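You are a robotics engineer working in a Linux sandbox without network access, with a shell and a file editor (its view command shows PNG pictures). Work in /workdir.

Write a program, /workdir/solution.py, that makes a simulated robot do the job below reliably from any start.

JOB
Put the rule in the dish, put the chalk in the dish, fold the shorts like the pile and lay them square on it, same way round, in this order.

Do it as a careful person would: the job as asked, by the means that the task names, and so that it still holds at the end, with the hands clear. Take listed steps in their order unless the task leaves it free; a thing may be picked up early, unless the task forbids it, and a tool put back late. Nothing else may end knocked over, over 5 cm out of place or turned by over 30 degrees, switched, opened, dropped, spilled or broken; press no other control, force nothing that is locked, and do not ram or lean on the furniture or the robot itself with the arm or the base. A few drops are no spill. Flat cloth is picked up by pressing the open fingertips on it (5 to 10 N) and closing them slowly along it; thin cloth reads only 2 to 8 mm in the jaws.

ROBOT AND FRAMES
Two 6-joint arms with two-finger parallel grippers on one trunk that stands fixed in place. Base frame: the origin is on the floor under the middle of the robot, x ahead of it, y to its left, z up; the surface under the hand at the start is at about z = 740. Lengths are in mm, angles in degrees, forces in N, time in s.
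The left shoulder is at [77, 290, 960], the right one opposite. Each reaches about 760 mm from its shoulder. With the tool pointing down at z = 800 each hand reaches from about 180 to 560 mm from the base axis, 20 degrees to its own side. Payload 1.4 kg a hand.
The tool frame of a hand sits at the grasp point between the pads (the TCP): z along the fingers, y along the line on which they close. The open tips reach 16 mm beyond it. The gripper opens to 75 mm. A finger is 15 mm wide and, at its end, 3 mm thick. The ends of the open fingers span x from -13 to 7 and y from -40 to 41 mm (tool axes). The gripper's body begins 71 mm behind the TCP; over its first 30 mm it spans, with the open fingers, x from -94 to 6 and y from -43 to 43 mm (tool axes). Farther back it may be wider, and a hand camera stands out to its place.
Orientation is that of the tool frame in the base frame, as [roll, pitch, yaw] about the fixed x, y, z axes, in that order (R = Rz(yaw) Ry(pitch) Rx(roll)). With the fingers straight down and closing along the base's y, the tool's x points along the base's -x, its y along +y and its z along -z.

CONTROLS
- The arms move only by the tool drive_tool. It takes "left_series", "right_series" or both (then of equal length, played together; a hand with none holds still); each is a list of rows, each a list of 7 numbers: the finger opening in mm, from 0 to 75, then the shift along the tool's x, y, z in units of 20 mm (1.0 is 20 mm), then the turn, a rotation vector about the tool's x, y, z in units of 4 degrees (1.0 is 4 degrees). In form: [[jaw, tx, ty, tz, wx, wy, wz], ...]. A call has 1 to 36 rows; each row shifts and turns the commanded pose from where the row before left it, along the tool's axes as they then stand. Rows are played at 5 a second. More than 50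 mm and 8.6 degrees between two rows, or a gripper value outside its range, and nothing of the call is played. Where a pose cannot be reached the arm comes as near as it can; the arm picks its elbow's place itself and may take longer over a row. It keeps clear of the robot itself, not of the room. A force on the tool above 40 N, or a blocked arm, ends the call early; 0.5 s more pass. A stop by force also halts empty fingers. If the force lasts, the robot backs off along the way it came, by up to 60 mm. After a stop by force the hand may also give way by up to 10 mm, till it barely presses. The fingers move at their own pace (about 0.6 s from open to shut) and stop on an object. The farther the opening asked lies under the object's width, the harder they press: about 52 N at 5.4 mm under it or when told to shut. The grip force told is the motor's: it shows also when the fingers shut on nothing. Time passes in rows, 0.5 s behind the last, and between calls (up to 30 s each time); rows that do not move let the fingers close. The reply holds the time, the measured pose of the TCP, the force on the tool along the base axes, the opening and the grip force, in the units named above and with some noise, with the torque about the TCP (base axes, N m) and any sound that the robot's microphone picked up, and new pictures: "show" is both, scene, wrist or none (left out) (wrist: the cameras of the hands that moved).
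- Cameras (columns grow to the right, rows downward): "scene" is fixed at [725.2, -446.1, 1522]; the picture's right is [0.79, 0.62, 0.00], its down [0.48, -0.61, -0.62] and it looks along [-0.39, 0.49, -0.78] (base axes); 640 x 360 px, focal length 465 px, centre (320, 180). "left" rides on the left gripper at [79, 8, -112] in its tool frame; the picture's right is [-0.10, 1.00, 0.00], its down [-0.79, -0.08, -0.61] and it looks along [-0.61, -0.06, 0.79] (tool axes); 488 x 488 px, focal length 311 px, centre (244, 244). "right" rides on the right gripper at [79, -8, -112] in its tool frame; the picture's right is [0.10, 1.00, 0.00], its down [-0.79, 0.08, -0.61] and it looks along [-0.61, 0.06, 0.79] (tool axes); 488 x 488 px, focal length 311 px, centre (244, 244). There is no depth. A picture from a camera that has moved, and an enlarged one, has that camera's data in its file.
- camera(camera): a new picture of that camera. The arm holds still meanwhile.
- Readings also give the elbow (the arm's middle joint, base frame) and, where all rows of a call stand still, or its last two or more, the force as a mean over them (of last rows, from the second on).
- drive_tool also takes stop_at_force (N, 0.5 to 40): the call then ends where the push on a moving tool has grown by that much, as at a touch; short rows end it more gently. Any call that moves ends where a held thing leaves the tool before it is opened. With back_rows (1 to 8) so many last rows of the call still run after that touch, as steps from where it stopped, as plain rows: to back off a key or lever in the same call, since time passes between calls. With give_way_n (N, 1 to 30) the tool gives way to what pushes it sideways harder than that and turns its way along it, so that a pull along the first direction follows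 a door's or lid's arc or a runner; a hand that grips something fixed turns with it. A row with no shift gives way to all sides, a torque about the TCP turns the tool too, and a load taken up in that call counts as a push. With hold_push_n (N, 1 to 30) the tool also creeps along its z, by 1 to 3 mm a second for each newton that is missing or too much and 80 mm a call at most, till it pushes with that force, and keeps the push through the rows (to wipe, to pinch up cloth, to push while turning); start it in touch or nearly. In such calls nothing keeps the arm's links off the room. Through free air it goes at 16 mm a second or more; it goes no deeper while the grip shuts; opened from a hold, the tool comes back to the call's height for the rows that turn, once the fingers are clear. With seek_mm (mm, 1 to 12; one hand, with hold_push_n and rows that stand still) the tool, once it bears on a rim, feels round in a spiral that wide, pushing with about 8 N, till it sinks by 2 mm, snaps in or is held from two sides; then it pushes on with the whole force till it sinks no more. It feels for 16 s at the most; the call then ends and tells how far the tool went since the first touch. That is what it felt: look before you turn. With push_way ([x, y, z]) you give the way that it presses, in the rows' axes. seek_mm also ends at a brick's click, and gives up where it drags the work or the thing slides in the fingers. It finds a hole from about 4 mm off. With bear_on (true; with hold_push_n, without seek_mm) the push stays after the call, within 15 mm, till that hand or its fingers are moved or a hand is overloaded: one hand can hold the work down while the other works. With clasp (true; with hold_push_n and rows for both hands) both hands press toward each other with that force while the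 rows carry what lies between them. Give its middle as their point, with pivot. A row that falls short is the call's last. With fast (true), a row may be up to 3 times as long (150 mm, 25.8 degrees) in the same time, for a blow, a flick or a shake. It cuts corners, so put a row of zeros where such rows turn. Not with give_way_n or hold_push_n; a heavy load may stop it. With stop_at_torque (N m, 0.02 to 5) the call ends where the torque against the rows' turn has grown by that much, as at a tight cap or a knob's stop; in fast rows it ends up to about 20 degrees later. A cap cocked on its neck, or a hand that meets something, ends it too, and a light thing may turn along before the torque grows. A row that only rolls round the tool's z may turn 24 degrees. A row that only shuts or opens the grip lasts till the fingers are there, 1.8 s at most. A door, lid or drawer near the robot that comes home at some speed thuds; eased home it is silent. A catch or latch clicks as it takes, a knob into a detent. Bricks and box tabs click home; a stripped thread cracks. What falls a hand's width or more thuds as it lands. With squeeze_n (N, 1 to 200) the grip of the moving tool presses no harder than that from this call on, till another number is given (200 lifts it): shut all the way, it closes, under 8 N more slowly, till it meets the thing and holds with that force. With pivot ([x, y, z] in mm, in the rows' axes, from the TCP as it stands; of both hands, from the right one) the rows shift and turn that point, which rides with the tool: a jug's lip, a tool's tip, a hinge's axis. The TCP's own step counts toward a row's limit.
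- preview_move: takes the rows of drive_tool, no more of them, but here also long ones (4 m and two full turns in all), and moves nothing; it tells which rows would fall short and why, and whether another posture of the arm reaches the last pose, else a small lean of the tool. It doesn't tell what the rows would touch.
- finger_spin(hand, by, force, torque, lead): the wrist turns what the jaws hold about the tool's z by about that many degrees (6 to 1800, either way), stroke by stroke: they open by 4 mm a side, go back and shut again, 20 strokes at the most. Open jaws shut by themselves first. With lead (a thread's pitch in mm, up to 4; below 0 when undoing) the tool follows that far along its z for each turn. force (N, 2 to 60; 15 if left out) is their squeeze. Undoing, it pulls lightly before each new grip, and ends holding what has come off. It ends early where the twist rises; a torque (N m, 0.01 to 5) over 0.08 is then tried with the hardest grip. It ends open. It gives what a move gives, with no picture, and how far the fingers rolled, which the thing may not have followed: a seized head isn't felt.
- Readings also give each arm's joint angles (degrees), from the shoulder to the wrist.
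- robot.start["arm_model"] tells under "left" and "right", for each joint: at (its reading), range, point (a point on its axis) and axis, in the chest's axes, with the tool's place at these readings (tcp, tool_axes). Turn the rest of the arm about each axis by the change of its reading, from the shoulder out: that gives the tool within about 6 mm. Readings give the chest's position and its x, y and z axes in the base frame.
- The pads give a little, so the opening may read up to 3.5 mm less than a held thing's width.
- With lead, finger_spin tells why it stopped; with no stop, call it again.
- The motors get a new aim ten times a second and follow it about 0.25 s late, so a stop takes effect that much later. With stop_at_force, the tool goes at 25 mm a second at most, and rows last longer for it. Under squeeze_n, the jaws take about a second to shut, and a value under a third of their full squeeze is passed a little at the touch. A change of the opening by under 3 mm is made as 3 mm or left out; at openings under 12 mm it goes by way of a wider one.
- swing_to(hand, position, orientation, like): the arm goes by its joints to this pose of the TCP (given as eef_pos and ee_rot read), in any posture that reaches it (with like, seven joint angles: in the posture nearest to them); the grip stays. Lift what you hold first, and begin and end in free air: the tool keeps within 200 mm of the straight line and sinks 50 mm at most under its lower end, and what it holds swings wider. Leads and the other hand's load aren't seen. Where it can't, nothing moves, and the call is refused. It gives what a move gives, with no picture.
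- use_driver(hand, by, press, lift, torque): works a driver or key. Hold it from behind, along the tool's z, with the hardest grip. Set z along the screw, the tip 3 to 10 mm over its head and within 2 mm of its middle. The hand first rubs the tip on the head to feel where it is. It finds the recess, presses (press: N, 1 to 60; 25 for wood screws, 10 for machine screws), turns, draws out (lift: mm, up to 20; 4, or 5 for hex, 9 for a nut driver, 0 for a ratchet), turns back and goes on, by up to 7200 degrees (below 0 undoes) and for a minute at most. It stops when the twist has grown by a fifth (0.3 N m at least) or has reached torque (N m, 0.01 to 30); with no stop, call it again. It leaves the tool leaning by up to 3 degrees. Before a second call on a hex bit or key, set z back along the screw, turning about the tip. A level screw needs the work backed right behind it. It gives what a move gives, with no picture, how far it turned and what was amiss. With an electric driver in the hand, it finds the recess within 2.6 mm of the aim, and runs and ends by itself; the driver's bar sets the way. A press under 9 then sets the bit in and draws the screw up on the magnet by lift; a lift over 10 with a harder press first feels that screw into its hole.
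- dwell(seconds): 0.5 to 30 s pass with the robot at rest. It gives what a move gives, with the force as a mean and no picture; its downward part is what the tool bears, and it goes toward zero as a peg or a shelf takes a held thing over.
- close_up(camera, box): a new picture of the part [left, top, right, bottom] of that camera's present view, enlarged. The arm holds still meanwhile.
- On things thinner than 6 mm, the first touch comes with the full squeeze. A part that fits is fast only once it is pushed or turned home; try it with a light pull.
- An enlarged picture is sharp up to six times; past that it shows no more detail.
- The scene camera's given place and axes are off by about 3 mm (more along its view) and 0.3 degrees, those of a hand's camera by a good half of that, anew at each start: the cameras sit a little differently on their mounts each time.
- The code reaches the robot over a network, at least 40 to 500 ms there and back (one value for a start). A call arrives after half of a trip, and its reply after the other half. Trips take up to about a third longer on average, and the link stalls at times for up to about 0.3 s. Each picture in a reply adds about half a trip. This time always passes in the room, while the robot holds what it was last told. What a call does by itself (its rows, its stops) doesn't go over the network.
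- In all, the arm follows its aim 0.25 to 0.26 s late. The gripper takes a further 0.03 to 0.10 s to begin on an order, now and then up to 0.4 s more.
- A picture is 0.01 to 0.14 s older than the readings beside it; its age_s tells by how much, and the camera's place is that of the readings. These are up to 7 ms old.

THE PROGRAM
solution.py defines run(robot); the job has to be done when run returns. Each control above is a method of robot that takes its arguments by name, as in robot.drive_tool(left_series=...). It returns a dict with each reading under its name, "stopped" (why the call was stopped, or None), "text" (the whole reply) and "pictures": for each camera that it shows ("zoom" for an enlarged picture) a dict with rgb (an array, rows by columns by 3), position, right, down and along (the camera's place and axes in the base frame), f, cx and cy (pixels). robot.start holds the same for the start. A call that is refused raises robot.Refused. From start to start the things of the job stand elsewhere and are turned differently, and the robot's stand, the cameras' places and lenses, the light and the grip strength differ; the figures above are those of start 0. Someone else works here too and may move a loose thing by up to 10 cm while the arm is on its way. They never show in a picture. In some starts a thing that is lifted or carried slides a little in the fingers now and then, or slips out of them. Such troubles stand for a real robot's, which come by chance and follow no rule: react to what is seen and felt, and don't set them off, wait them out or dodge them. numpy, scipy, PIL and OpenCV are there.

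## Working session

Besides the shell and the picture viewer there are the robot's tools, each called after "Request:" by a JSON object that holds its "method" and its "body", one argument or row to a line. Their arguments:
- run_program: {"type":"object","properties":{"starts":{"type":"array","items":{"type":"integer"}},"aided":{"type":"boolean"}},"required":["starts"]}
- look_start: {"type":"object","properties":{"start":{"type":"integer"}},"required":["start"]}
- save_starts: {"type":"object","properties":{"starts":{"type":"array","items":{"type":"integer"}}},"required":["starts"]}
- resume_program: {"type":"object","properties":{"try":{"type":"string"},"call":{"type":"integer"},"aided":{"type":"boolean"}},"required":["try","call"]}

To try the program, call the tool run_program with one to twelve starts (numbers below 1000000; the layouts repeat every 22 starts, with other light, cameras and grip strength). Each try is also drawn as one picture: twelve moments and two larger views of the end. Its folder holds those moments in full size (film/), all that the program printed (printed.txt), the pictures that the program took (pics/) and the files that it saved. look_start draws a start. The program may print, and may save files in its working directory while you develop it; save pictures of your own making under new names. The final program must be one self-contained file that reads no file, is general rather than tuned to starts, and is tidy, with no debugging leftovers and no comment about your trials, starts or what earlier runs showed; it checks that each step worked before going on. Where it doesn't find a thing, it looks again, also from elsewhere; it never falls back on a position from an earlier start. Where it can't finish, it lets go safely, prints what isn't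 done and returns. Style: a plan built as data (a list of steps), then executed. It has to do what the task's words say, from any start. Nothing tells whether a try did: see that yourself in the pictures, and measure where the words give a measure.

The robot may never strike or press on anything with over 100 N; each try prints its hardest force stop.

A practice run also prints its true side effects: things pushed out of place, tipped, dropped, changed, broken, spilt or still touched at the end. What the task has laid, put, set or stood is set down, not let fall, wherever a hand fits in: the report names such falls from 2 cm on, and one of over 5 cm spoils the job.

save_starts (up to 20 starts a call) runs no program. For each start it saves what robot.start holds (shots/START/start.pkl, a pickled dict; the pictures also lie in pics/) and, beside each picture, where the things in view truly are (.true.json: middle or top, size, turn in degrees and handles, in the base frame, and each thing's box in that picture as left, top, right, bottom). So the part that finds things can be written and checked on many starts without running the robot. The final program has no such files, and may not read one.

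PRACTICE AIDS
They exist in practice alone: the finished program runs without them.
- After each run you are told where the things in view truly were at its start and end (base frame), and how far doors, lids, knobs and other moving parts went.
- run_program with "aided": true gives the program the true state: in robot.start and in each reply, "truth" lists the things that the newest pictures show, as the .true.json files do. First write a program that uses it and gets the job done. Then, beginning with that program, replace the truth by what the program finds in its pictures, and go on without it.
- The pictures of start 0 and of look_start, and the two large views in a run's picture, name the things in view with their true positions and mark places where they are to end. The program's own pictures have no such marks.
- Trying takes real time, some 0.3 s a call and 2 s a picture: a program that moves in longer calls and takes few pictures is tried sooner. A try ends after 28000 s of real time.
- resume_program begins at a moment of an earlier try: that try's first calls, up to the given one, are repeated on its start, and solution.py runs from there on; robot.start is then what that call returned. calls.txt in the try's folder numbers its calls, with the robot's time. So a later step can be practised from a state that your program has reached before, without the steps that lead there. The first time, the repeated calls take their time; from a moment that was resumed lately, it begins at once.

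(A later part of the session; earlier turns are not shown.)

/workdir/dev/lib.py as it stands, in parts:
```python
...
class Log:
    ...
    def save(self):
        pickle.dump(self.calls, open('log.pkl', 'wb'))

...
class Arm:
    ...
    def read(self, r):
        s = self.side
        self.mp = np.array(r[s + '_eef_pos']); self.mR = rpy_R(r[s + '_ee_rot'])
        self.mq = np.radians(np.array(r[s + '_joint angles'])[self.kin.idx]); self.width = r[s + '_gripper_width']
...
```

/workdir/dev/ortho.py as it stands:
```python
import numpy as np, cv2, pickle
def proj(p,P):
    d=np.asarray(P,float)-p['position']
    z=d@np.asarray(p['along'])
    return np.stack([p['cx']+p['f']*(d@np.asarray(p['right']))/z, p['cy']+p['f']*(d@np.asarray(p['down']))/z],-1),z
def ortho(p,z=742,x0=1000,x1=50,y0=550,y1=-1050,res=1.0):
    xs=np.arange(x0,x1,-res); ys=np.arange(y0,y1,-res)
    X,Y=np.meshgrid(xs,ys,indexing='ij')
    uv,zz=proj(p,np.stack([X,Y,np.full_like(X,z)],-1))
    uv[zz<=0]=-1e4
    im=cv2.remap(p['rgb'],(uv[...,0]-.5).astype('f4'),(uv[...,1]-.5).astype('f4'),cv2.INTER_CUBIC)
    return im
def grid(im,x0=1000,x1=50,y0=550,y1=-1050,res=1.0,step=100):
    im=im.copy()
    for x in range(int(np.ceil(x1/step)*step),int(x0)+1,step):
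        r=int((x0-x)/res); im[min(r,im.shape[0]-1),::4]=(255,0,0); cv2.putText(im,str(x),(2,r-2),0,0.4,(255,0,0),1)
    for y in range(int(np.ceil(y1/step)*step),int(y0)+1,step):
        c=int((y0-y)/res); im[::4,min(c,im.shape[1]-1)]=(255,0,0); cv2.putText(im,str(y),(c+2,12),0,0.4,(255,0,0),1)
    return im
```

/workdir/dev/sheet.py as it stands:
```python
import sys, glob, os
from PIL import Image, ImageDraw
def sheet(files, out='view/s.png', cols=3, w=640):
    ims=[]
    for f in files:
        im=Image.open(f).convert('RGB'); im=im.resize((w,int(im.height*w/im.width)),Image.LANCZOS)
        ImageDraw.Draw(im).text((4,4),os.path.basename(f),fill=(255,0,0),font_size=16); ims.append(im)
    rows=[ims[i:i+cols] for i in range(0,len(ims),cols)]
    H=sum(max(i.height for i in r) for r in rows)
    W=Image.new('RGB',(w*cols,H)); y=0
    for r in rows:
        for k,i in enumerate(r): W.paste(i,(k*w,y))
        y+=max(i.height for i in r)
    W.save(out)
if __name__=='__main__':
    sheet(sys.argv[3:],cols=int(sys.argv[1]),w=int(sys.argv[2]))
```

Request:
{"method": "run_program", "body": {
  "starts": [0,1,2,3,4,5,6,7,8,9,10],
  "aided": true
}}

```text
start 0: the program ran to its end; ended at 27 s after 16 calls; force stops 0; side effects: none; picture: runs/006_start0/film.png
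truly, at the start (base frame, mm): rule middle [520.0, 260.0, 751.0], turned 97.0 degrees; crew dish top [311.0, 161.0, 744.0], turned -105.0 degrees; chalk middle [643.0, 185.0, 751.0], turned -4.0 degrees; work shorts middle [468.0, -260.0, 743.0], its own corners (two of the hem, then the upper outer ends) [[259.0, 77.0, 746.0], [203.0, -555.0, 746.0], [691.0, -479.0, 747.0], [725.0, -87.0, 751.0]], the middle of its top edge [709.0, -281.0, 742.0], 100% lying open; dish middle [311.0, 161.0, 754.0], turned -105.0 degrees
truly, at the end (base frame, mm): rule middle [520.0, 260.0, 751.0], turned 97.0 degrees; crew dish top [311.0, 161.0, 744.0], turned -105.0 degrees; chalk middle [643.0, 185.0, 751.0], turned -4.0 degrees; work shorts middle [468.0, -260.0, 743.0], its own corners (two of the hem, then the upper outer ends) [[259.0, 77.0, 746.0], [203.0, -555.0, 746.0], [691.0, -479.0, 747.0], [725.0, -87.0, 751.0]], the middle of its top edge [709.0, -281.0, 742.0], 100% lying open; dish middle [311.0, 161.0, 754.0], turned -105.0 degrees

start 1: the program ran to its end; ended at 29 s after 16 calls; force stops 0; side effects: none; picture: runs/006_start1/film.png
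truly, at the start (base frame, mm): rule middle [445.0, 168.0, 751.0], turned -75.0 degrees; crew dish top [302.0, 200.0, 744.0], turned -68.0 degrees; chalk middle [596.0, 211.0, 751.0], turned 155.0 degrees; work shorts middle [468.0, -260.0, 743.0], its own corners (two of the hem, then the upper outer ends) [[259.0, 77.0, 746.0], [203.0, -555.0, 746.0], [691.0, -479.0, 747.0], [725.0, -87.0, 751.0]], the middle of its top edge [709.0, -281.0, 742.0], 100% lying open; dish middle [302.0, 200.0, 754.0], turned -68.0 degrees
truly, at the end (base frame, mm): rule middle [445.0, 168.0, 751.0], turned -75.0 degrees; crew dish top [302.0, 200.0, 744.0], turned -68.0 degrees; chalk middle [596.0, 211.0, 751.0], turned 155.0 degrees; work shorts middle [468.0, -260.0, 743.0], its own corners (two of the hem, then the upper outer ends) [[259.0, 77.0, 746.0], [203.0, -555.0, 746.0], [691.0, -479.0, 747.0], [725.0, -87.0, 751.0]], the middle of its top edge [709.0, -281.0, 742.0], 100% lying open; dish middle [302.0, 200.0, 754.0], turned -68.0 degrees

start 2: the program ran to its end; ended at 28 s after 16 calls; force stops 0; side effects: none; picture: runs/006_start2/film.png
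truly, at the start (base frame, mm): rule middle [495.0, 193.0, 751.0], turned -60.0 degrees; crew dish top [293.0, 205.0, 744.0], turned -95.0 degrees; chalk middle [626.0, 181.0, 751.0], turned 99.0 degrees; work shorts middle [468.0, -260.0, 743.0], its own corners (two of the hem, then the upper outer ends) [[259.0, 77.0, 746.0], [203.0, -555.0, 746.0], [691.0, -479.0, 747.0], [725.0, -87.0, 751.0]], the middle of its top edge [709.0, -281.0, 742.0], 100% lying open; dish middle [293.0, 205.0, 754.0], turned -95.0 degrees
truly, at the end (base frame, mm): rule middle [495.0, 193.0, 751.0], turned -60.0 degrees; crew dish top [293.0, 205.0, 744.0], turned -95.0 degrees; chalk middle [626.0, 181.0, 751.0], turned 99.0 degrees; work shorts middle [468.0, -260.0, 743.0], its own corners (two of the hem, then the upper outer ends) [[259.0, 77.0, 746.0], [203.0, -555.0, 746.0], [691.0, -479.0, 747.0], [725.0, -87.0, 751.0]], the middle of its top edge [709.0, -281.0, 742.0], 100% lying open; dish middle [293.0, 205.0, 754.0], turned -95.0 degrees

start 3: the program ran to its end; ended at 33 s after 16 calls; force stops 0; side effects: none; picture: runs/006_start3/film.png
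truly, at the start (base frame, mm): rule middle [464.0, 37.0, 751.0], turned 145.0 degrees; crew dish top [281.0, 158.0, 744.0], turned -112.0 degrees; chalk middle [546.0, 201.0, 751.0], turned -170.0 degrees; work shorts middle [418.0, -310.0, 743.0], its own corners (two of the hem, then the upper outer ends) [[209.0, 27.0, 746.0], [153.0, -605.0, 746.0], [641.0, -529.0, 747.0], [675.0, -137.0, 751.0]], the middle of its top edge [659.0, -331.0, 742.0], 100% lying open; dish middle [281.0, 158.0, 754.0], turned -112.0 degrees
truly, at the end (base frame, mm): rule middle [464.0, 37.0, 751.0], turned 145.0 degrees; crew dish top [281.0, 158.0, 744.0], turned -112.0 degrees; chalk middle [546.0, 201.0, 751.0], turned -170.0 degrees; work shorts middle [418.0, -310.0, 743.0], its own corners (two of the hem, then the upper outer ends) [[209.0, 27.0, 746.0], [153.0, -605.0, 746.0], [641.0, -529.0, 747.0], [675.0, -137.0, 751.0]], the middle of its top edge [659.0, -331.0, 742.0], 100% lying open; dish middle [281.0, 158.0, 754.0], turned -112.0 degrees

start 4: the program ran to its end; ended at 31 s after 16 calls; force stops 0; side effects: none; picture: runs/006_start4/film.png
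truly, at the start (base frame, mm): rule middle [508.0, 259.0, 751.0], turned -159.0 degrees; crew dish top [315.0, 178.0, 744.0], turned -119.0 degrees; chalk middle [603.0, 122.0, 751.0], turned -26.0 degrees; work shorts middle [468.0, -260.0, 743.0], its own corners (two of the hem, then the upper outer ends) [[259.0, 77.0, 746.0], [203.0, -555.0, 746.0], [691.0, -479.0, 747.0], [725.0, -87.0, 751.0]], the middle of its top edge [709.0, -281.0, 742.0], 100% lying open; dish middle [315.0, 178.0, 754.0], turned -119.0 degrees
truly, at the end (base frame, mm): rule middle [508.0, 259.0, 751.0], turned -159.0 degrees; crew dish top [315.0, 178.0, 744.0], turned -119.0 degrees; chalk middle [603.0, 122.0, 751.0], turned -26.0 degrees; work shorts middle [468.0, -260.0, 743.0], its own corners (two of the hem, then the upper outer ends) [[259.0, 77.0, 746.0], [203.0, -555.0, 746.0], [691.0, -479.0, 747.0], [725.0, -87.0, 751.0]], the middle of its top edge [709.0, -281.0, 742.0], 100% lying open; dish middle [315.0, 178.0, 754.0], turned -119.0 degrees

start 5: the program ran to its end; ended at 36 s after 16 calls; force stops 0; side effects: none; picture: runs/006_start5/film.png
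truly, at the start (base frame, mm): rule middle [437.0, 162.0, 751.0], turned -77.0 degrees; crew dish top [287.0, 146.0, 744.0], turned -92.0 degrees; chalk middle [559.0, 124.0, 751.0], turned 128.0 degrees; work shorts middle [468.0, -310.0, 743.0], its own corners (two of the hem, then the upper outer ends) [[259.0, 27.0, 746.0], [203.0, -605.0, 746.0], [691.0, -529.0, 747.0], [725.0, -137.0, 751.0]], the middle of its top edge [709.0, -331.0, 742.0], 100% lying open; dish middle [287.0, 146.0, 754.0], turned -92.0 degrees
truly, at the end (base frame, mm): rule middle [437.0, 162.0, 751.0], turned -77.0 degrees; crew dish top [287.0, 146.0, 744.0], turned -92.0 degrees; chalk middle [559.0, 124.0, 751.0], turned 128.0 degrees; work shorts middle [468.0, -310.0, 743.0], its own corners (two of the hem, then the upper outer ends) [[259.0, 27.0, 746.0], [203.0, -605.0, 746.0], [691.0, -529.0, 747.0], [725.0, -137.0, 751.0]], the middle of its top edge [709.0, -331.0, 742.0], 100% lying open; dish middle [287.0, 146.0, 754.0], turned -92.0 degrees

start 6: the program ran to its end; ended at 29 s after 16 calls; force stops 0; side effects: none; picture: runs/006_start6/film.png
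truly, at the start (base frame, mm): rule middle [520.0, 220.0, 751.0], turned -138.0 degrees; crew dish top [286.0, 237.0, 744.0], turned -90.0 degrees; chalk middle [699.0, 60.0, 751.0], turned -175.0 degrees; work shorts middle [468.0, -210.0, 743.0], its own corners (two of the hem, then the upper outer ends) [[259.0, 127.0, 746.0], [203.0, -505.0, 746.0], [691.0, -428.0, 747.0], [725.0, -37.0, 751.0]], the middle of its top edge [709.0, -231.0, 742.0], 100% lying open; dish middle [286.0, 237.0, 754.0], turned -90.0 degrees
truly, at the end (base frame, mm): rule middle [520.0, 220.0, 751.0], turned -138.0 degrees; crew dish top [286.0, 237.0, 744.0], turned -90.0 degrees; chalk middle [699.0, 60.0, 751.0], turned -175.0 degrees; work shorts middle [468.0, -210.0, 743.0], its own corners (two of the hem, then the upper outer ends) [[259.0, 127.0, 746.0], [203.0, -505.0, 746.0], [691.0, -428.0, 747.0], [725.0, -37.0, 751.0]], the middle of its top edge [709.0, -231.0, 742.0], 100% lying open; dish middle [286.0, 237.0, 754.0], turned -90.0 degrees

start 7: the program ran to its end; ended at 30 s after 16 calls; force stops 0; side effects: none; picture: runs/006_start7/film.png
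truly, at the start (base frame, mm): rule middle [422.0, 62.0, 751.0], turned -83.0 degrees; crew dish top [242.0, 111.0, 744.0], turned -93.0 degrees; chalk middle [566.0, 84.0, 751.0], turned 22.0 degrees; work shorts middle [418.0, -310.0, 743.0], its own corners (two of the hem, then the upper outer ends) [[209.0, 27.0, 746.0], [153.0, -605.0, 746.0], [641.0, -529.0, 747.0], [675.0, -137.0, 751.0]], the middle of its top edge [659.0, -331.0, 742.0], 100% lying open; dish middle [242.0, 111.0, 754.0], turned -93.0 degrees
truly, at the end (base frame, mm): rule middle [422.0, 62.0, 751.0], turned -83.0 degrees; crew dish top [242.0, 111.0, 744.0], turned -93.0 degrees; work shorts middle [418.0, -310.0, 743.0], its own corners (two of the hem, then the upper outer ends) [[209.0, 27.0, 746.0], [153.0, -605.0, 746.0], [641.0, -529.0, 747.0], [675.0, -137.0, 751.0]], the middle of its top edge [659.0, -331.0, 742.0], 100% lying open; dish middle [242.0, 111.0, 754.0], turned -93.0 degrees

start 8: the program ran to its end; ended at 28 s after 16 calls; force stops 0; side effects: none; picture: runs/006_start8/film.png
truly, at the start (base frame, mm): rule middle [501.0, 187.0, 751.0], turned -96.0 degrees; crew dish top [354.0, 227.0, 744.0], turned -69.0 degrees; chalk middle [657.0, 239.0, 751.0], turned 46.0 degrees; work shorts middle [518.0, -210.0, 743.0], its own corners (two of the hem, then the upper outer ends) [[309.0, 127.0, 746.0], [253.0, -505.0, 746.0], [741.0, -429.0, 747.0], [775.0, -37.0, 751.0]], the middle of its top edge [759.0, -231.0, 742.0], 100% lying open; dish middle [354.0, 227.0, 754.0], turned -69.0 degrees
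truly, at the end (base frame, mm): rule middle [501.0, 187.0, 751.0], turned -96.0 degrees; crew dish top [354.0, 227.0, 744.0], turned -69.0 degrees; chalk middle [657.0, 239.0, 751.0], turned 46.0 degrees; work shorts middle [518.0, -210.0, 743.0], its own corners (two of the hem, then the upper outer ends) [[309.0, 127.0, 746.0], [253.0, -505.0, 746.0], [741.0, -429.0, 747.0], [775.0, -37.0, 751.0]], the middle of its top edge [759.0, -231.0, 742.0], 100% lying open; dish middle [354.0, 227.0, 754.0], turned -69.0 degrees

start 9: the program ran to its end; ended at 27 s after 16 calls; force stops 0; side effects: none; picture: runs/006_start9/film.png
truly, at the start (base frame, mm): rule middle [462.0, 168.0, 751.0], turned -143.0 degrees; crew dish top [298.0, 225.0, 744.0], turned -97.0 degrees; chalk middle [536.0, 282.0, 751.0], turned 98.0 degrees; work shorts middle [468.0, -210.0, 743.0], its own corners (two of the hem, then the upper outer ends) [[259.0, 127.0, 746.0], [203.0, -505.0, 746.0], [691.0, -429.0, 747.0], [725.0, -37.0, 751.0]], the middle of its top edge [709.0, -231.0, 742.0], 100% lying open; dish middle [298.0, 225.0, 754.0], turned -97.0 degrees
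truly, at the end (base frame, mm): rule middle [462.0, 168.0, 751.0], turned -143.0 degrees; crew dish top [298.0, 225.0, 744.0], turned -97.0 degrees; chalk middle [536.0, 282.0, 751.0], turned 98.0 degrees; work shorts middle [468.0, -210.0, 743.0], its own corners (two of the hem, then the upper outer ends) [[259.0, 127.0, 746.0], [203.0, -505.0, 746.0], [691.0, -429.0, 747.0], [725.0, -37.0, 751.0]], the middle of its top edge [709.0, -231.0, 742.0], 100% lying open; dish middle [298.0, 225.0, 754.0], turned -97.0 degrees

start 10: the program ran to its end; ended at 28 s after 16 calls; force stops 0; side effects: none; picture: runs/006_start10/film.png
truly, at the start (base frame, mm): rule middle [484.0, 188.0, 751.0], turned -86.0 degrees; crew dish top [304.0, 177.0, 744.0], turned -68.0 degrees; chalk middle [659.0, 54.0, 751.0], turned -69.0 degrees; work shorts middle [468.0, -260.0, 743.0], its own corners (two of the hem, then the upper outer ends) [[259.0, 77.0, 746.0], [203.0, -555.0, 746.0], [691.0, -479.0, 747.0], [725.0, -87.0, 751.0]], the middle of its top edge [709.0, -281.0, 742.0], 100% lying open; dish middle [304.0, 177.0, 754.0], turned -68.0 degrees
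truly, at the end (base frame, mm): rule middle [484.0, 188.0, 751.0], turned -86.0 degrees; crew dish top [304.0, 177.0, 744.0], turned -68.0 degrees; chalk middle [659.0, 54.0, 751.0], turned -69.0 degrees; work shorts middle [468.0, -260.0, 743.0], its own corners (two of the hem, then the upper outer ends) [[259.0, 77.0, 746.0], [203.0, -555.0, 746.0], [691.0, -479.0, 747.0], [725.0, -87.0, 751.0]], the middle of its top edge [709.0, -281.0, 742.0], 100% lying open; dish middle [304.0, 177.0, 754.0], turned -68.0 degrees
```

Request:
{"method": "run_program", "body": {
  "starts": [11,12,13,14,15,16,17,18,19,20,21],
  "aided": true
}}

```text
start 11: the program ran to its end; ended at 33 s after 16 calls; force stops 0; side effects: none; picture: runs/007_start11/film.png
truly, at the start (base frame, mm): rule middle [431.0, 55.0, 751.0], turned -59.0 degrees; crew dish top [268.0, 128.0, 744.0], turned -81.0 degrees; chalk middle [546.0, 155.0, 751.0], turned 177.0 degrees; work shorts middle [418.0, -310.0, 743.0], its own corners (two of the hem, then the upper outer ends) [[209.0, 27.0, 746.0], [153.0, -605.0, 746.0], [641.0, -529.0, 747.0], [675.0, -137.0, 751.0]], the middle of its top edge [659.0, -331.0, 742.0], 100% lying open; dish middle [268.0, 128.0, 754.0], turned -81.0 degrees
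truly, at the end (base frame, mm): rule middle [431.0, 55.0, 751.0], turned -59.0 degrees; crew dish top [268.0, 128.0, 744.0], turned -81.0 degrees; chalk middle [546.0, 155.0, 751.0], turned 177.0 degrees; work shorts middle [418.0, -310.0, 743.0], its own corners (two of the hem, then the upper outer ends) [[209.0, 27.0, 746.0], [153.0, -605.0, 746.0], [641.0, -529.0, 747.0], [675.0, -137.0, 751.0]], the middle of its top edge [659.0, -331.0, 742.0], 100% lying open; dish middle [268.0, 128.0, 754.0], turned -81.0 degrees

start 12: the program ran to its end; ended at 25 s after 16 calls; force stops 0; side effects: none; picture: runs/007_start12/film.png
truly, at the start (base frame, mm): rule middle [494.0, 162.0, 751.0], turned -37.0 degrees; crew dish top [257.0, 96.0, 744.0], turned -90.0 degrees; chalk middle [501.0, 13.0, 751.0], turned 19.0 degrees; work shorts middle [418.0, -310.0, 743.0], its own corners (two of the hem, then the upper outer ends) [[209.0, 27.0, 746.0], [153.0, -605.0, 746.0], [641.0, -529.0, 747.0], [675.0, -137.0, 751.0]], the middle of its top edge [659.0, -331.0, 742.0], 100% lying open; dish middle [257.0, 96.0, 754.0], turned -90.0 degrees
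truly, at the end (base frame, mm): rule middle [494.0, 162.0, 751.0], turned -37.0 degrees; crew dish top [257.0, 96.0, 744.0], turned -90.0 degrees; chalk middle [501.0, 13.0, 751.0], turned 19.0 degrees; work shorts middle [418.0, -310.0, 743.0], its own corners (two of the hem, then the upper outer ends) [[209.0, 27.0, 746.0], [153.0, -605.0, 746.0], [641.0, -529.0, 747.0], [675.0, -137.0, 751.0]], the middle of its top edge [659.0, -331.0, 742.0], 100% lying open; dish middle [257.0, 96.0, 754.0], turned -90.0 degrees

start 13: the program ran to its end; ended at 29 s after 16 calls; force stops 0; side effects: none; picture: runs/007_start13/film.png
truly, at the start (base frame, mm): rule middle [511.0, 176.0, 751.0], turned -79.0 degrees; crew dish top [379.0, 224.0, 744.0], turned -97.0 degrees; chalk middle [648.0, 224.0, 751.0], turned 158.0 degrees; work shorts middle [518.0, -210.0, 743.0], its own corners (two of the hem, then the upper outer ends) [[309.0, 127.0, 746.0], [253.0, -505.0, 746.0], [741.0, -429.0, 747.0], [775.0, -37.0, 751.0]], the middle of its top edge [759.0, -231.0, 742.0], 100% lying open; dish middle [379.0, 224.0, 754.0], turned -97.0 degrees
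truly, at the end (base frame, mm): rule middle [511.0, 176.0, 751.0], turned -79.0 degrees; crew dish top [379.0, 224.0, 744.0], turned -97.0 degrees; chalk middle [648.0, 224.0, 751.0], turned 158.0 degrees; work shorts middle [518.0, -210.0, 743.0], its own corners (two of the hem, then the upper outer ends) [[309.0, 127.0, 746.0], [253.0, -505.0, 746.0], [741.0, -429.0, 747.0], [775.0, -37.0, 751.0]], the middle of its top edge [759.0, -231.0, 742.0], 100% lying open; dish middle [379.0, 224.0, 754.0], turned -97.0 degrees

start 14: the program ran to its end; ended at 30 s after 16 calls; force stops 0; side effects: none; picture: runs/007_start14/film.png
truly, at the start (base frame, mm): rule middle [547.0, 47.0, 751.0], turned -101.0 degrees; crew dish top [254.0, 108.0, 744.0], turned -85.0 degrees; chalk middle [479.0, 39.0, 751.0], turned -127.0 degrees; work shorts middle [418.0, -310.0, 743.0], its own corners (two of the hem, then the upper outer ends) [[209.0, 27.0, 746.0], [153.0, -605.0, 746.0], [641.0, -529.0, 747.0], [675.0, -137.0, 751.0]], the middle of its top edge [659.0, -331.0, 742.0], 100% lying open; dish middle [254.0, 108.0, 754.0], turned -85.0 degrees
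truly, at the end (base frame, mm): rule middle [547.0, 47.0, 751.0], turned -101.0 degrees; crew dish top [254.0, 108.0, 744.0], turned -85.0 degrees; chalk middle [479.0, 39.0, 751.0], turned -127.0 degrees; work shorts middle [418.0, -310.0, 743.0], its own corners (two of the hem, then the upper outer ends) [[209.0, 27.0, 746.0], [153.0, -605.0, 746.0], [641.0, -529.0, 747.0], [675.0, -137.0, 751.0]], the middle of its top edge [659.0, -331.0, 742.0], 100% lying open; dish middle [254.0, 108.0, 754.0], turned -85.0 degrees

start 15: the program ran to its end; ended at 29 s after 16 calls; force stops 0; side effects: none; picture: runs/007_start15/film.png
truly, at the start (base frame, mm): rule middle [545.0, 255.0, 751.0], turned 124.0 degrees; crew dish top [301.0, 183.0, 744.0], turned -90.0 degrees; chalk middle [520.0, 63.0, 751.0], turned -24.0 degrees; work shorts middle [468.0, -260.0, 743.0], its own corners (two of the hem, then the upper outer ends) [[259.0, 77.0, 746.0], [203.0, -555.0, 746.0], [691.0, -479.0, 747.0], [725.0, -87.0, 751.0]], the middle of its top edge [709.0, -281.0, 742.0], 100% lying open; dish middle [301.0, 183.0, 754.0], turned -90.0 degrees
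truly, at the end (base frame, mm): rule middle [545.0, 255.0, 751.0], turned 124.0 degrees; crew dish top [301.0, 183.0, 744.0], turned -90.0 degrees; chalk middle [520.0, 63.0, 751.0], turned -24.0 degrees; work shorts middle [468.0, -260.0, 743.0], its own corners (two of the hem, then the upper outer ends) [[259.0, 77.0, 746.0], [203.0, -555.0, 746.0], [691.0, -479.0, 747.0], [725.0, -87.0, 751.0]], the middle of its top edge [709.0, -281.0, 742.0], 100% lying open; dish middle [301.0, 183.0, 754.0], turned -90.0 degrees

start 16: the program ran to its end; ended at 32 s after 16 calls; force stops 0; side effects: none; picture: runs/007_start16/film.png
truly, at the start (base frame, mm): rule middle [488.0, 181.0, 751.0], turned 59.0 degrees; crew dish top [339.0, 175.0, 744.0], turned -100.0 degrees; chalk middle [604.0, 141.0, 751.0], turned 16.0 degrees; work shorts middle [468.0, -260.0, 743.0], its own corners (two of the hem, then the upper outer ends) [[259.0, 77.0, 746.0], [203.0, -555.0, 746.0], [691.0, -479.0, 747.0], [725.0, -87.0, 751.0]], the middle of its top edge [709.0, -281.0, 742.0], 100% lying open; dish middle [339.0, 175.0, 754.0], turned -100.0 degrees
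truly, at the end (base frame, mm): rule middle [488.0, 181.0, 751.0], turned 59.0 degrees; crew dish top [339.0, 175.0, 744.0], turned -100.0 degrees; chalk middle [604.0, 141.0, 751.0], turned 16.0 degrees; work shorts middle [468.0, -260.0, 743.0], its own corners (two of the hem, then the upper outer ends) [[259.0, 77.0, 746.0], [203.0, -555.0, 746.0], [691.0, -479.0, 747.0], [725.0, -87.0, 751.0]], the middle of its top edge [709.0, -281.0, 742.0], 100% lying open; dish middle [339.0, 175.0, 754.0], turned -100.0 degrees

start 17: the program ran to its end; ended at 29 s after 16 calls; force stops 0; side effects: none; picture: runs/007_start17/film.png
truly, at the start (base frame, mm): rule middle [414.0, 109.0, 751.0], turned -93.0 degrees; crew dish top [276.0, 115.0, 744.0], turned -97.0 degrees; chalk middle [483.0, 79.0, 751.0], turned -121.0 degrees; work shorts middle [418.0, -310.0, 743.0], its own corners (two of the hem, then the upper outer ends) [[209.0, 27.0, 746.0], [153.0, -605.0, 746.0], [641.0, -528.0, 747.0], [675.0, -137.0, 751.0]], the middle of its top edge [659.0, -331.0, 742.0], 100% lying open; dish middle [276.0, 115.0, 754.0], turned -97.0 degrees
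truly, at the end (base frame, mm): rule middle [414.0, 109.0, 751.0], turned -93.0 degrees; crew dish top [276.0, 115.0, 744.0], turned -97.0 degrees; chalk middle [483.0, 79.0, 751.0], turned -121.0 degrees; work shorts middle [418.0, -310.0, 743.0], its own corners (two of the hem, then the upper outer ends) [[209.0, 27.0, 746.0], [153.0, -605.0, 746.0], [641.0, -528.0, 747.0], [675.0, -137.0, 751.0]], the middle of its top edge [659.0, -331.0, 742.0], 100% lying open; dish middle [276.0, 115.0, 754.0], turned -97.0 degrees

start 18: the program ran to its end; ended at 30 s after 16 calls; force stops 0; side effects: none; picture: runs/007_start18/film.png
truly, at the start (base frame, mm): rule middle [530.0, 338.0, 751.0], turned 17.0 degrees; crew dish top [345.0, 335.0, 744.0], turned -91.0 degrees; chalk middle [656.0, 228.0, 751.0], turned -162.0 degrees; work shorts middle [518.0, -110.0, 743.0], its own corners (two of the hem, then the upper outer ends) [[309.0, 227.0, 746.0], [253.0, -405.0, 746.0], [741.0, -328.0, 747.0], [775.0, 63.0, 751.0]], the middle of its top edge [759.0, -131.0, 742.0], 100% lying open; dish middle [345.0, 335.0, 754.0], turned -91.0 degrees
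truly, at the end (base frame, mm): rule middle [530.0, 338.0, 751.0], turned 17.0 degrees; crew dish top [345.0, 335.0, 744.0], turned -91.0 degrees; chalk middle [656.0, 228.0, 751.0], turned -162.0 degrees; work shorts middle [518.0, -110.0, 743.0], its own corners (two of the hem, then the upper outer ends) [[309.0, 227.0, 746.0], [253.0, -405.0, 746.0], [741.0, -328.0, 747.0], [775.0, 63.0, 751.0]], the middle of its top edge [759.0, -131.0, 742.0], 100% lying open; dish middle [345.0, 335.0, 754.0], turned -91.0 degrees; folded shorts middle [472.0, -589.0, 748.0], turned -100.0 degrees; folded shorts middle [489.0, -597.0, 764.0], turned -97.0 degrees

start 19: the program ran to its end; ended at 29 s after 16 calls; force stops 0; side effects: none; picture: runs/007_start19/film.png
truly, at the start (base frame, mm): rule middle [486.0, 112.0, 751.0], turned -120.0 degrees; chalk middle [622.0, 16.0, 751.0], turned 125.0 degrees; work shorts middle [418.0, -310.0, 743.0], its own corners (two of the hem, then the upper outer ends) [[209.0, 27.0, 746.0], [153.0, -605.0, 746.0], [641.0, -528.0, 747.0], [675.0, -137.0, 751.0]], the middle of its top edge [659.0, -331.0, 742.0], 100% lying open; dish middle [245.0, 120.0, 754.0], turned -95.0 degrees
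truly, at the end (base frame, mm): rule middle [486.0, 112.0, 751.0], turned -120.0 degrees; crew dish top [245.0, 120.0, 744.0], turned -95.0 degrees; work shorts middle [418.0, -310.0, 743.0], its own corners (two of the hem, then the upper outer ends) [[209.0, 27.0, 746.0], [153.0, -605.0, 746.0], [641.0, -528.0, 747.0], [675.0, -137.0, 751.0]], the middle of its top edge [659.0, -331.0, 742.0], 100% lying open; dish middle [245.0, 120.0, 754.0], turned -95.0 degrees

start 20: the program ran to its end; ended at 34 s after 16 calls; force stops 0; side effects: none; picture: runs/007_start20/film.png
truly, at the start (base frame, mm): rule middle [494.0, 129.0, 751.0], turned -135.0 degrees; crew dish top [318.0, 181.0, 744.0], turned -79.0 degrees; chalk middle [597.0, 140.0, 751.0], turned -81.0 degrees; work shorts middle [468.0, -260.0, 743.0], its own corners (two of the hem, then the upper outer ends) [[259.0, 77.0, 746.0], [203.0, -555.0, 746.0], [691.0, -479.0, 747.0], [725.0, -87.0, 751.0]], the middle of its top edge [709.0, -281.0, 742.0], 100% lying open; dish middle [318.0, 181.0, 754.0], turned -79.0 degrees
truly, at the end (base frame, mm): rule middle [494.0, 129.0, 751.0], turned -135.0 degrees; crew dish top [318.0, 181.0, 744.0], turned -79.0 degrees; chalk middle [597.0, 140.0, 751.0], turned -81.0 degrees; work shorts middle [468.0, -260.0, 743.0], its own corners (two of the hem, then the upper outer ends) [[259.0, 77.0, 746.0], [203.0, -555.0, 746.0], [691.0, -479.0, 747.0], [725.0, -87.0, 751.0]], the middle of its top edge [709.0, -281.0, 742.0], 100% lying open; dish middle [318.0, 181.0, 754.0], turned -79.0 degrees

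start 21: the program ran to its end; ended at 31 s after 16 calls; force stops 0; side effects: none; picture: runs/007_start21/film.png
truly, at the start (base frame, mm): rule middle [522.0, 95.0, 751.0], turned 63.0 degrees; crew dish top [313.0, 167.0, 744.0], turned -86.0 degrees; chalk middle [537.0, 212.0, 751.0], turned -61.0 degrees; work shorts middle [468.0, -260.0, 743.0], its own corners (two of the hem, then the upper outer ends) [[259.0, 77.0, 746.0], [203.0, -555.0, 746.0], [691.0, -479.0, 747.0], [725.0, -87.0, 751.0]], the middle of its top edge [709.0, -281.0, 742.0], 100% lying open; dish middle [313.0, 167.0, 754.0], turned -86.0 degrees
truly, at the end (base frame, mm): rule middle [522.0, 95.0, 751.0], turned 63.0 degrees; crew dish top [313.0, 167.0, 744.0], turned -86.0 degrees; chalk middle [537.0, 212.0, 751.0], turned -61.0 degrees; work shorts middle [468.0, -260.0, 743.0], its own corners (two of the hem, then the upper outer ends) [[259.0, 77.0, 746.0], [203.0, -555.0, 746.0], [691.0, -479.0, 747.0], [725.0, -87.0, 751.0]], the middle of its top edge [709.0, -281.0, 742.0], 100% lying open; dish middle [313.0, 167.0, 754.0], turned -86.0 degrees
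```

```bash
cd /workdir; python3 -c "
import pickle,glob,numpy as np
for s in range(22):
    f=glob.glob(f'runs/00[67]_start{s}/log.pkl')[0]
    L=pickle.load(open(f,'rb'))
    P={}
    for c in L:
        for t in c[2].get('truth',[]):
            if t['name']=='folded shorts': P[t['centre'][2]]=(t['centre'],t['yaw'],t['size'])
            if t['name']=='work shorts': w=t['centre']
    top=P[max(P)]
    print(s,w[:2],top,[P[k][:2] for k in sorted(P)[:-1]],round(np.hypot(top[0][0]-60,top[0][1]+300)),round(sum(c[2].get('real',0) for c in L)), open(f.replace('log.pkl','printed.txt')).read()[:100])
"; python3 dev/sheet.py 4 440 runs/007_start15/pics/0{02,04,06,08,10,12}_right.png runs/007_start15/pics/0{02,04,06,08,10,12}_left.png; ls runs/007_start15/pics | grep png | tr '\n' ' '
```

```text
0 [468.0, -260.0] ([391.0, -780.0, 764.0], -86.0, [317.0, 278.0, 16.0]) [([372.0, -780.0, 748.0], -88.0)] 583 26 
1 [468.0, -260.0] ([454.0, -746.0, 764.0], -94.0, [317.0, 278.0, 16.0]) [([433.0, -741.0, 748.0], -96.0)] 595 27 
2 [468.0, -260.0] ([474.0, -753.0, 764.0], -83.0, [317.0, 278.0, 16.0]) [([456.0, -753.0, 748.0], -86.0)] 614 27 
3 [418.0, -310.0] ([414.0, -811.0, 764.0], -84.0, [317.0, 278.0, 16.0]) [([395.0, -811.0, 748.0], -87.0)] 622 30 
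4 [468.0, -260.0] ([429.0, -788.0, 764.0], -95.0, [317.0, 278.0, 16.0]) [([410.0, -781.0, 748.0], -98.0)] 612 30 
5 [468.0, -310.0] ([495.0, -812.0, 764.0], -82.0, [317.0, 278.0, 16.0]) [([477.0, -812.0, 748.0], -84.0)] 672 30 
6 [468.0, -210.0] ([446.0, -730.0, 764.0], -95.0, [317.0, 278.0, 16.0]) [([427.0, -723.0, 748.0], -98.0)] 578 27 
7 [418.0, -310.0] ([457.0, -823.0, 764.0], -87.0, [317.0, 278.0, 16.0]) [([438.0, -825.0, 748.0], -90.0)] 657 26 
8 [518.0, -210.0] ([456.0, -749.0, 764.0], -89.0, [317.0, 278.0, 16.0]) [([437.0, -752.0, 748.0], -91.0)] 599 28 
9 [468.0, -210.0] ([497.0, -740.0, 764.0], -84.0, [317.0, 278.0, 16.0]) [([479.0, -740.0, 748.0], -86.0)] 620 26 
10 [468.0, -260.0] ([522.0, -779.0, 764.0], -82.0, [317.0, 278.0, 16.0]) [([504.0, -779.0, 748.0], -85.0)] 665 25 
11 [418.0, -310.0] ([382.0, -818.0, 764.0], -83.0, [317.0, 278.0, 16.0]) [([364.0, -818.0, 748.0], -86.0)] 610 28 
12 [418.0, -310.0] ([425.0, -818.0, 764.0], -108.0, [317.0, 278.0, 16.0]) [([417.0, -802.0, 748.0], -110.0)] 634 26 
13 [518.0, -210.0] ([472.0, -729.0, 764.0], -91.0, [317.0, 278.0, 16.0]) [([452.0, -730.0, 748.0], -93.0)] 595 28 
14 [418.0, -310.0] ([448.0, -824.0, 764.0], -95.0, [317.0, 278.0, 16.0]) [([429.0, -818.0, 748.0], -98.0)] 652 28 
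15 [468.0, -260.0] ([430.0, -796.0, 764.0], -89.0, [317.0, 278.0, 16.0]) [([410.0, -799.0, 748.0], -91.0)] 619 30 
16 [468.0, -260.0] ([456.0, -772.0, 764.0], -96.0, [317.0, 278.0, 16.0]) [([438.0, -764.0, 748.0], -99.0)] 616 35 
17 [418.0, -310.0] ([354.0, -804.0, 764.0], -93.0, [317.0, 278.0, 16.0]) [([333.0, -800.0, 748.0], -96.0)] 583 32 
18 [518.0, -110.0] ([489.0, -597.0, 764.0], -97.0, [317.0, 278.0, 16.0]) [([472.0, -589.0, 748.0], -100.0)] 522 31 
19 [418.0, -310.0] ([392.0, -803.0, 764.0], -88.0, [317.0, 278.0, 16.0]) [([373.0, -806.0, 748.0], -91.0)] 603 33 
20 [468.0, -260.0] ([409.0, -797.0, 764.0], -88.0, [317.0, 278.0, 16.0]) [([390.0, -800.0, 748.0], -91.0)] 607 37 
21 [468.0, -260.0] ([460.0, -787.0, 764.0], -85.0, [317.0, 278.0, 16.0]) [([442.0, -787.0, 748.0], -88.0)] 630 33 
000_left.png 000_right.png 000_scene.png 002_left.png 002_right.png 002_scene.png 004_left.png 004_right.png 004_scene.png 006_left.png 006_right.png 006_scene.png 008_left.png 008_right.png 008_scene.png 011_left.png 011_right.png 011_scene.png 013_left.png 013_right.png 013_scene.png 014_zoom.png 015_zoom.png 016_zoom.png 017_zoom.png Traceback (most recent call last):
  File "/workdir/dev/sheet.py", line 16, in <module>
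    sheet(sys.argv[3:],cols=int(sys.argv[1]),w=int(sys.argv[2]))
    ~~~~~^^^^^^^^^^^^^^^^^^^^^^^^^^^^^^^^^^^^^^^^^^^^^^^^^^^^^^^
  File "/workdir/dev/sheet.py", line 6, in sheet
    im=Image.open(f).convert('RGB'); im=im.resize((w,int(im.height*w/im.width)),Image.LANCZOS)
       ~~~~~~~~~~^^^
    fp = builtins.open(filename, "rb")
FileNotFoundError: [Errno 2] No such file or directory: 'runs/007_start15/pics/010_right.png'
```

Request:
{"method": "save_starts", "body": {
  "starts": [37,59,81,103,125,147,169,191]
}}

```text
shots/37: start.pkl, pics/000_scene.true.json, pics/000_right.true.json, pics/000_left.true.json
shots/59: start.pkl, pics/000_scene.true.json, pics/000_right.true.json, pics/000_left.true.json
shots/81: start.pkl, pics/000_scene.true.json, pics/000_right.true.json, pics/000_left.true.json
shots/103: start.pkl, pics/000_scene.true.json, pics/000_right.true.json, pics/000_left.true.json
shots/125: start.pkl, pics/000_scene.true.json, pics/000_right.true.json, pics/000_left.true.json
shots/147: start.pkl, pics/000_scene.true.json, pics/000_right.true.json, pics/000_left.true.json
shots/169: start.pkl, pics/000_scene.true.json, pics/000_right.true.json, pics/000_left.true.json
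shots/191: start.pkl, pics/000_scene.true.json, pics/000_right.true.json, pics/000_left.true.json
```

```bash
cd /workdir; python3 dev/sheet.py 4 400 shots/{37,59,81,103,125,147,169,191}/pics/000_scene.png; cp view/s.png view/s2.png; cat > dev/t1.py <<'E'
import sys; sys.path.insert(0,'dev')
from ortho import *
from PIL import Image
L=pickle.load(open('runs/007_start15/log.pkl','rb'))
pts=[[259.0, 77.0, 746.0], [203.0, -555.0, 746.0], [691.0, -479.0, 747.0], [725.0, -87.0, 751.0],[545,255,762],[520,63,762],[301,183,744],[430,-796,772]]
W=[]
for side in ('right','left'):
    row=[]
    for c in L[1:]:
        p=c[2].get('pictures',{}).get(side)
        if p is None: continue
        im=p['rgb'].copy()
        uv,z=proj(p,pts)
        for (u,v),zz in zip(uv,z):
            if zz>0: cv2.drawMarker(im,(int(u),int(v)),(255,0,255),cv2.MARKER_CROSS,14,2)
        row.append(cv2.resize(im,(330,330),interpolation=cv2.INTER_AREA))
    W.append(np.hstack(row))
Image.fromarray(np.vstack(W)).save('view/s.png')
E
python3 dev/t1.py
```

```text
(no output)
```

View /workdir/view/s.png

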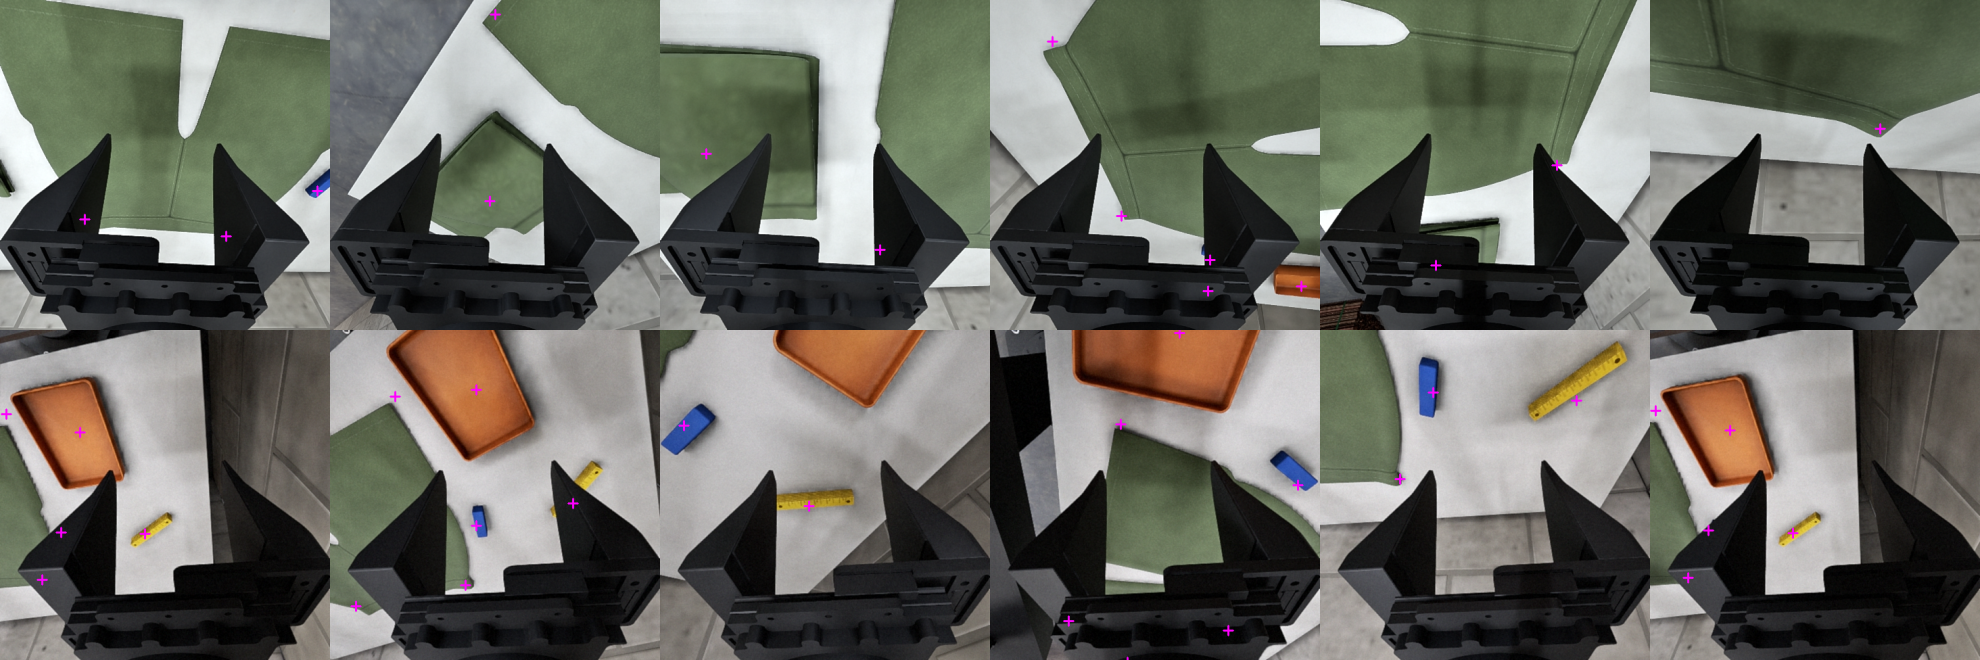

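View /workdir/view/s2.png

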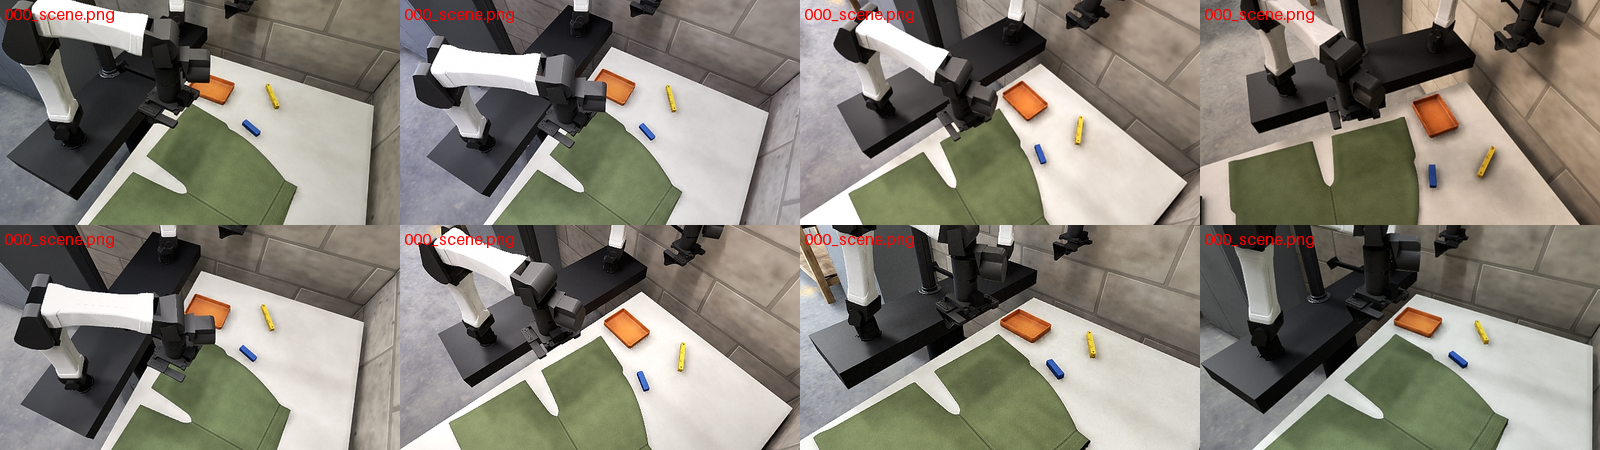

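```bash
cd /workdir; cat > dev/t2.py <<'E'
import sys,glob; sys.path.insert(0,'dev')
from ortho import *
from PIL import Image
k=dict(x0=1000,x1=100,y0=550,y1=-1050)
acc=[]
for s in range(22):
    L=pickle.load(open(glob.glob(f'runs/00[67]_start{s}/log.pkl')[0],'rb'))
    w=[t for t in L[0][2]['truth'] if t['name']=='work shorts'][0]['centre']
    dx,dy=w[0]-468,w[1]+260
    pics=[L[2][2]['pictures']['scene'],L[4][2]['pictures']['scene']]+[c[2]['pictures']['zoom'] for c in L[-4:]]
    for p in pics:
        o=ortho(p,743,k['x0']+dx,k['x1']+dx,k['y0']+dy,k['y1']+dy).astype('f4')
        valid=cv2.erode((o.max(-1)>0).astype('u1'),np.ones((9,9)))>0
        g=(o[...,1]-(o[...,0]+o[...,2]*2)/3)/(o.sum(-1)/3+10)
        green=g>0.14
        white=(o.min(-1)>120)&~green
        acc.append(((green&valid).astype('u1'),(white&valid).astype('u1'),((~green)&(~white)&valid).astype('u1')))
G=sum(a[0].astype('f4') for a in acc);Wt=sum(a[1].astype('f4') for a in acc);D=sum(a[2].astype('f4') for a in acc)
F=G/(G+Wt+1e-6)
np.save('dev/F.npy',F)
m=(F>.5).astype('u1'); n,lab,st,_=cv2.connectedComponentsWithStats(m); m=(lab==lab[500,800]).astype('u1')
c=max(cv2.findContours(m,cv2.RETR_EXTERNAL,cv2.CHAIN_APPROX_NONE)[0],key=len)[:,0]
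xy=np.c_[1000-c[:,1],550-c[:,0]]
np.save('dev/outline.npy',xy)
ap=cv2.approxPolyDP(c[:,None],1.8,True)[:,0]; print(np.c_[1000-ap[:,1],550-ap[:,0]].tolist())
T=(G+Wt)/(G+Wt+D+1e-6)
print('front edge',[1000-np.where(T[:,550-y]>.5)[0].max() for y in (300,0,-300,-600)],'back',[1000-np.where(T[20:,550-y]>.5)[0].min()-20 for y in (300,0,-300)],'left',[550-np.where(T[1000-x]>.5)[0].min() for x in (300,500,800)],'right',[550-np.where(T[1000-x]>.5)[0].max() for x in (250,300,400)])
E
python3 dev/t2.py
```

```text
[[720, -84], [683, -78], [627, -40], [561, -5], [499, 18], [446, 28], [422, 46], [328, 64], [259, 74], [255, 64], [254, 3], [235, -201], [238, -205], [392, -235], [410, -244], [418, -253], [419, -260], [410, -268], [391, -273], [232, -276], [228, -279], [225, -292], [208, -511], [200, -551], [208, -556], [237, -557], [373, -554], [400, -540], [430, -541], [465, -538], [531, -525], [581, -509], [655, -476], [678, -481], [689, -480], [695, -465], [694, -432], [703, -316], [725, -93]]
front edge [np.int64(187), np.int64(186), np.int64(152), np.int64(119)] back [np.int64(980), np.int64(980), np.int64(980)] left [np.int64(394), np.int64(396), np.int64(394)] right [np.int64(-1002), np.int64(-1001), np.int64(-999)]
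```

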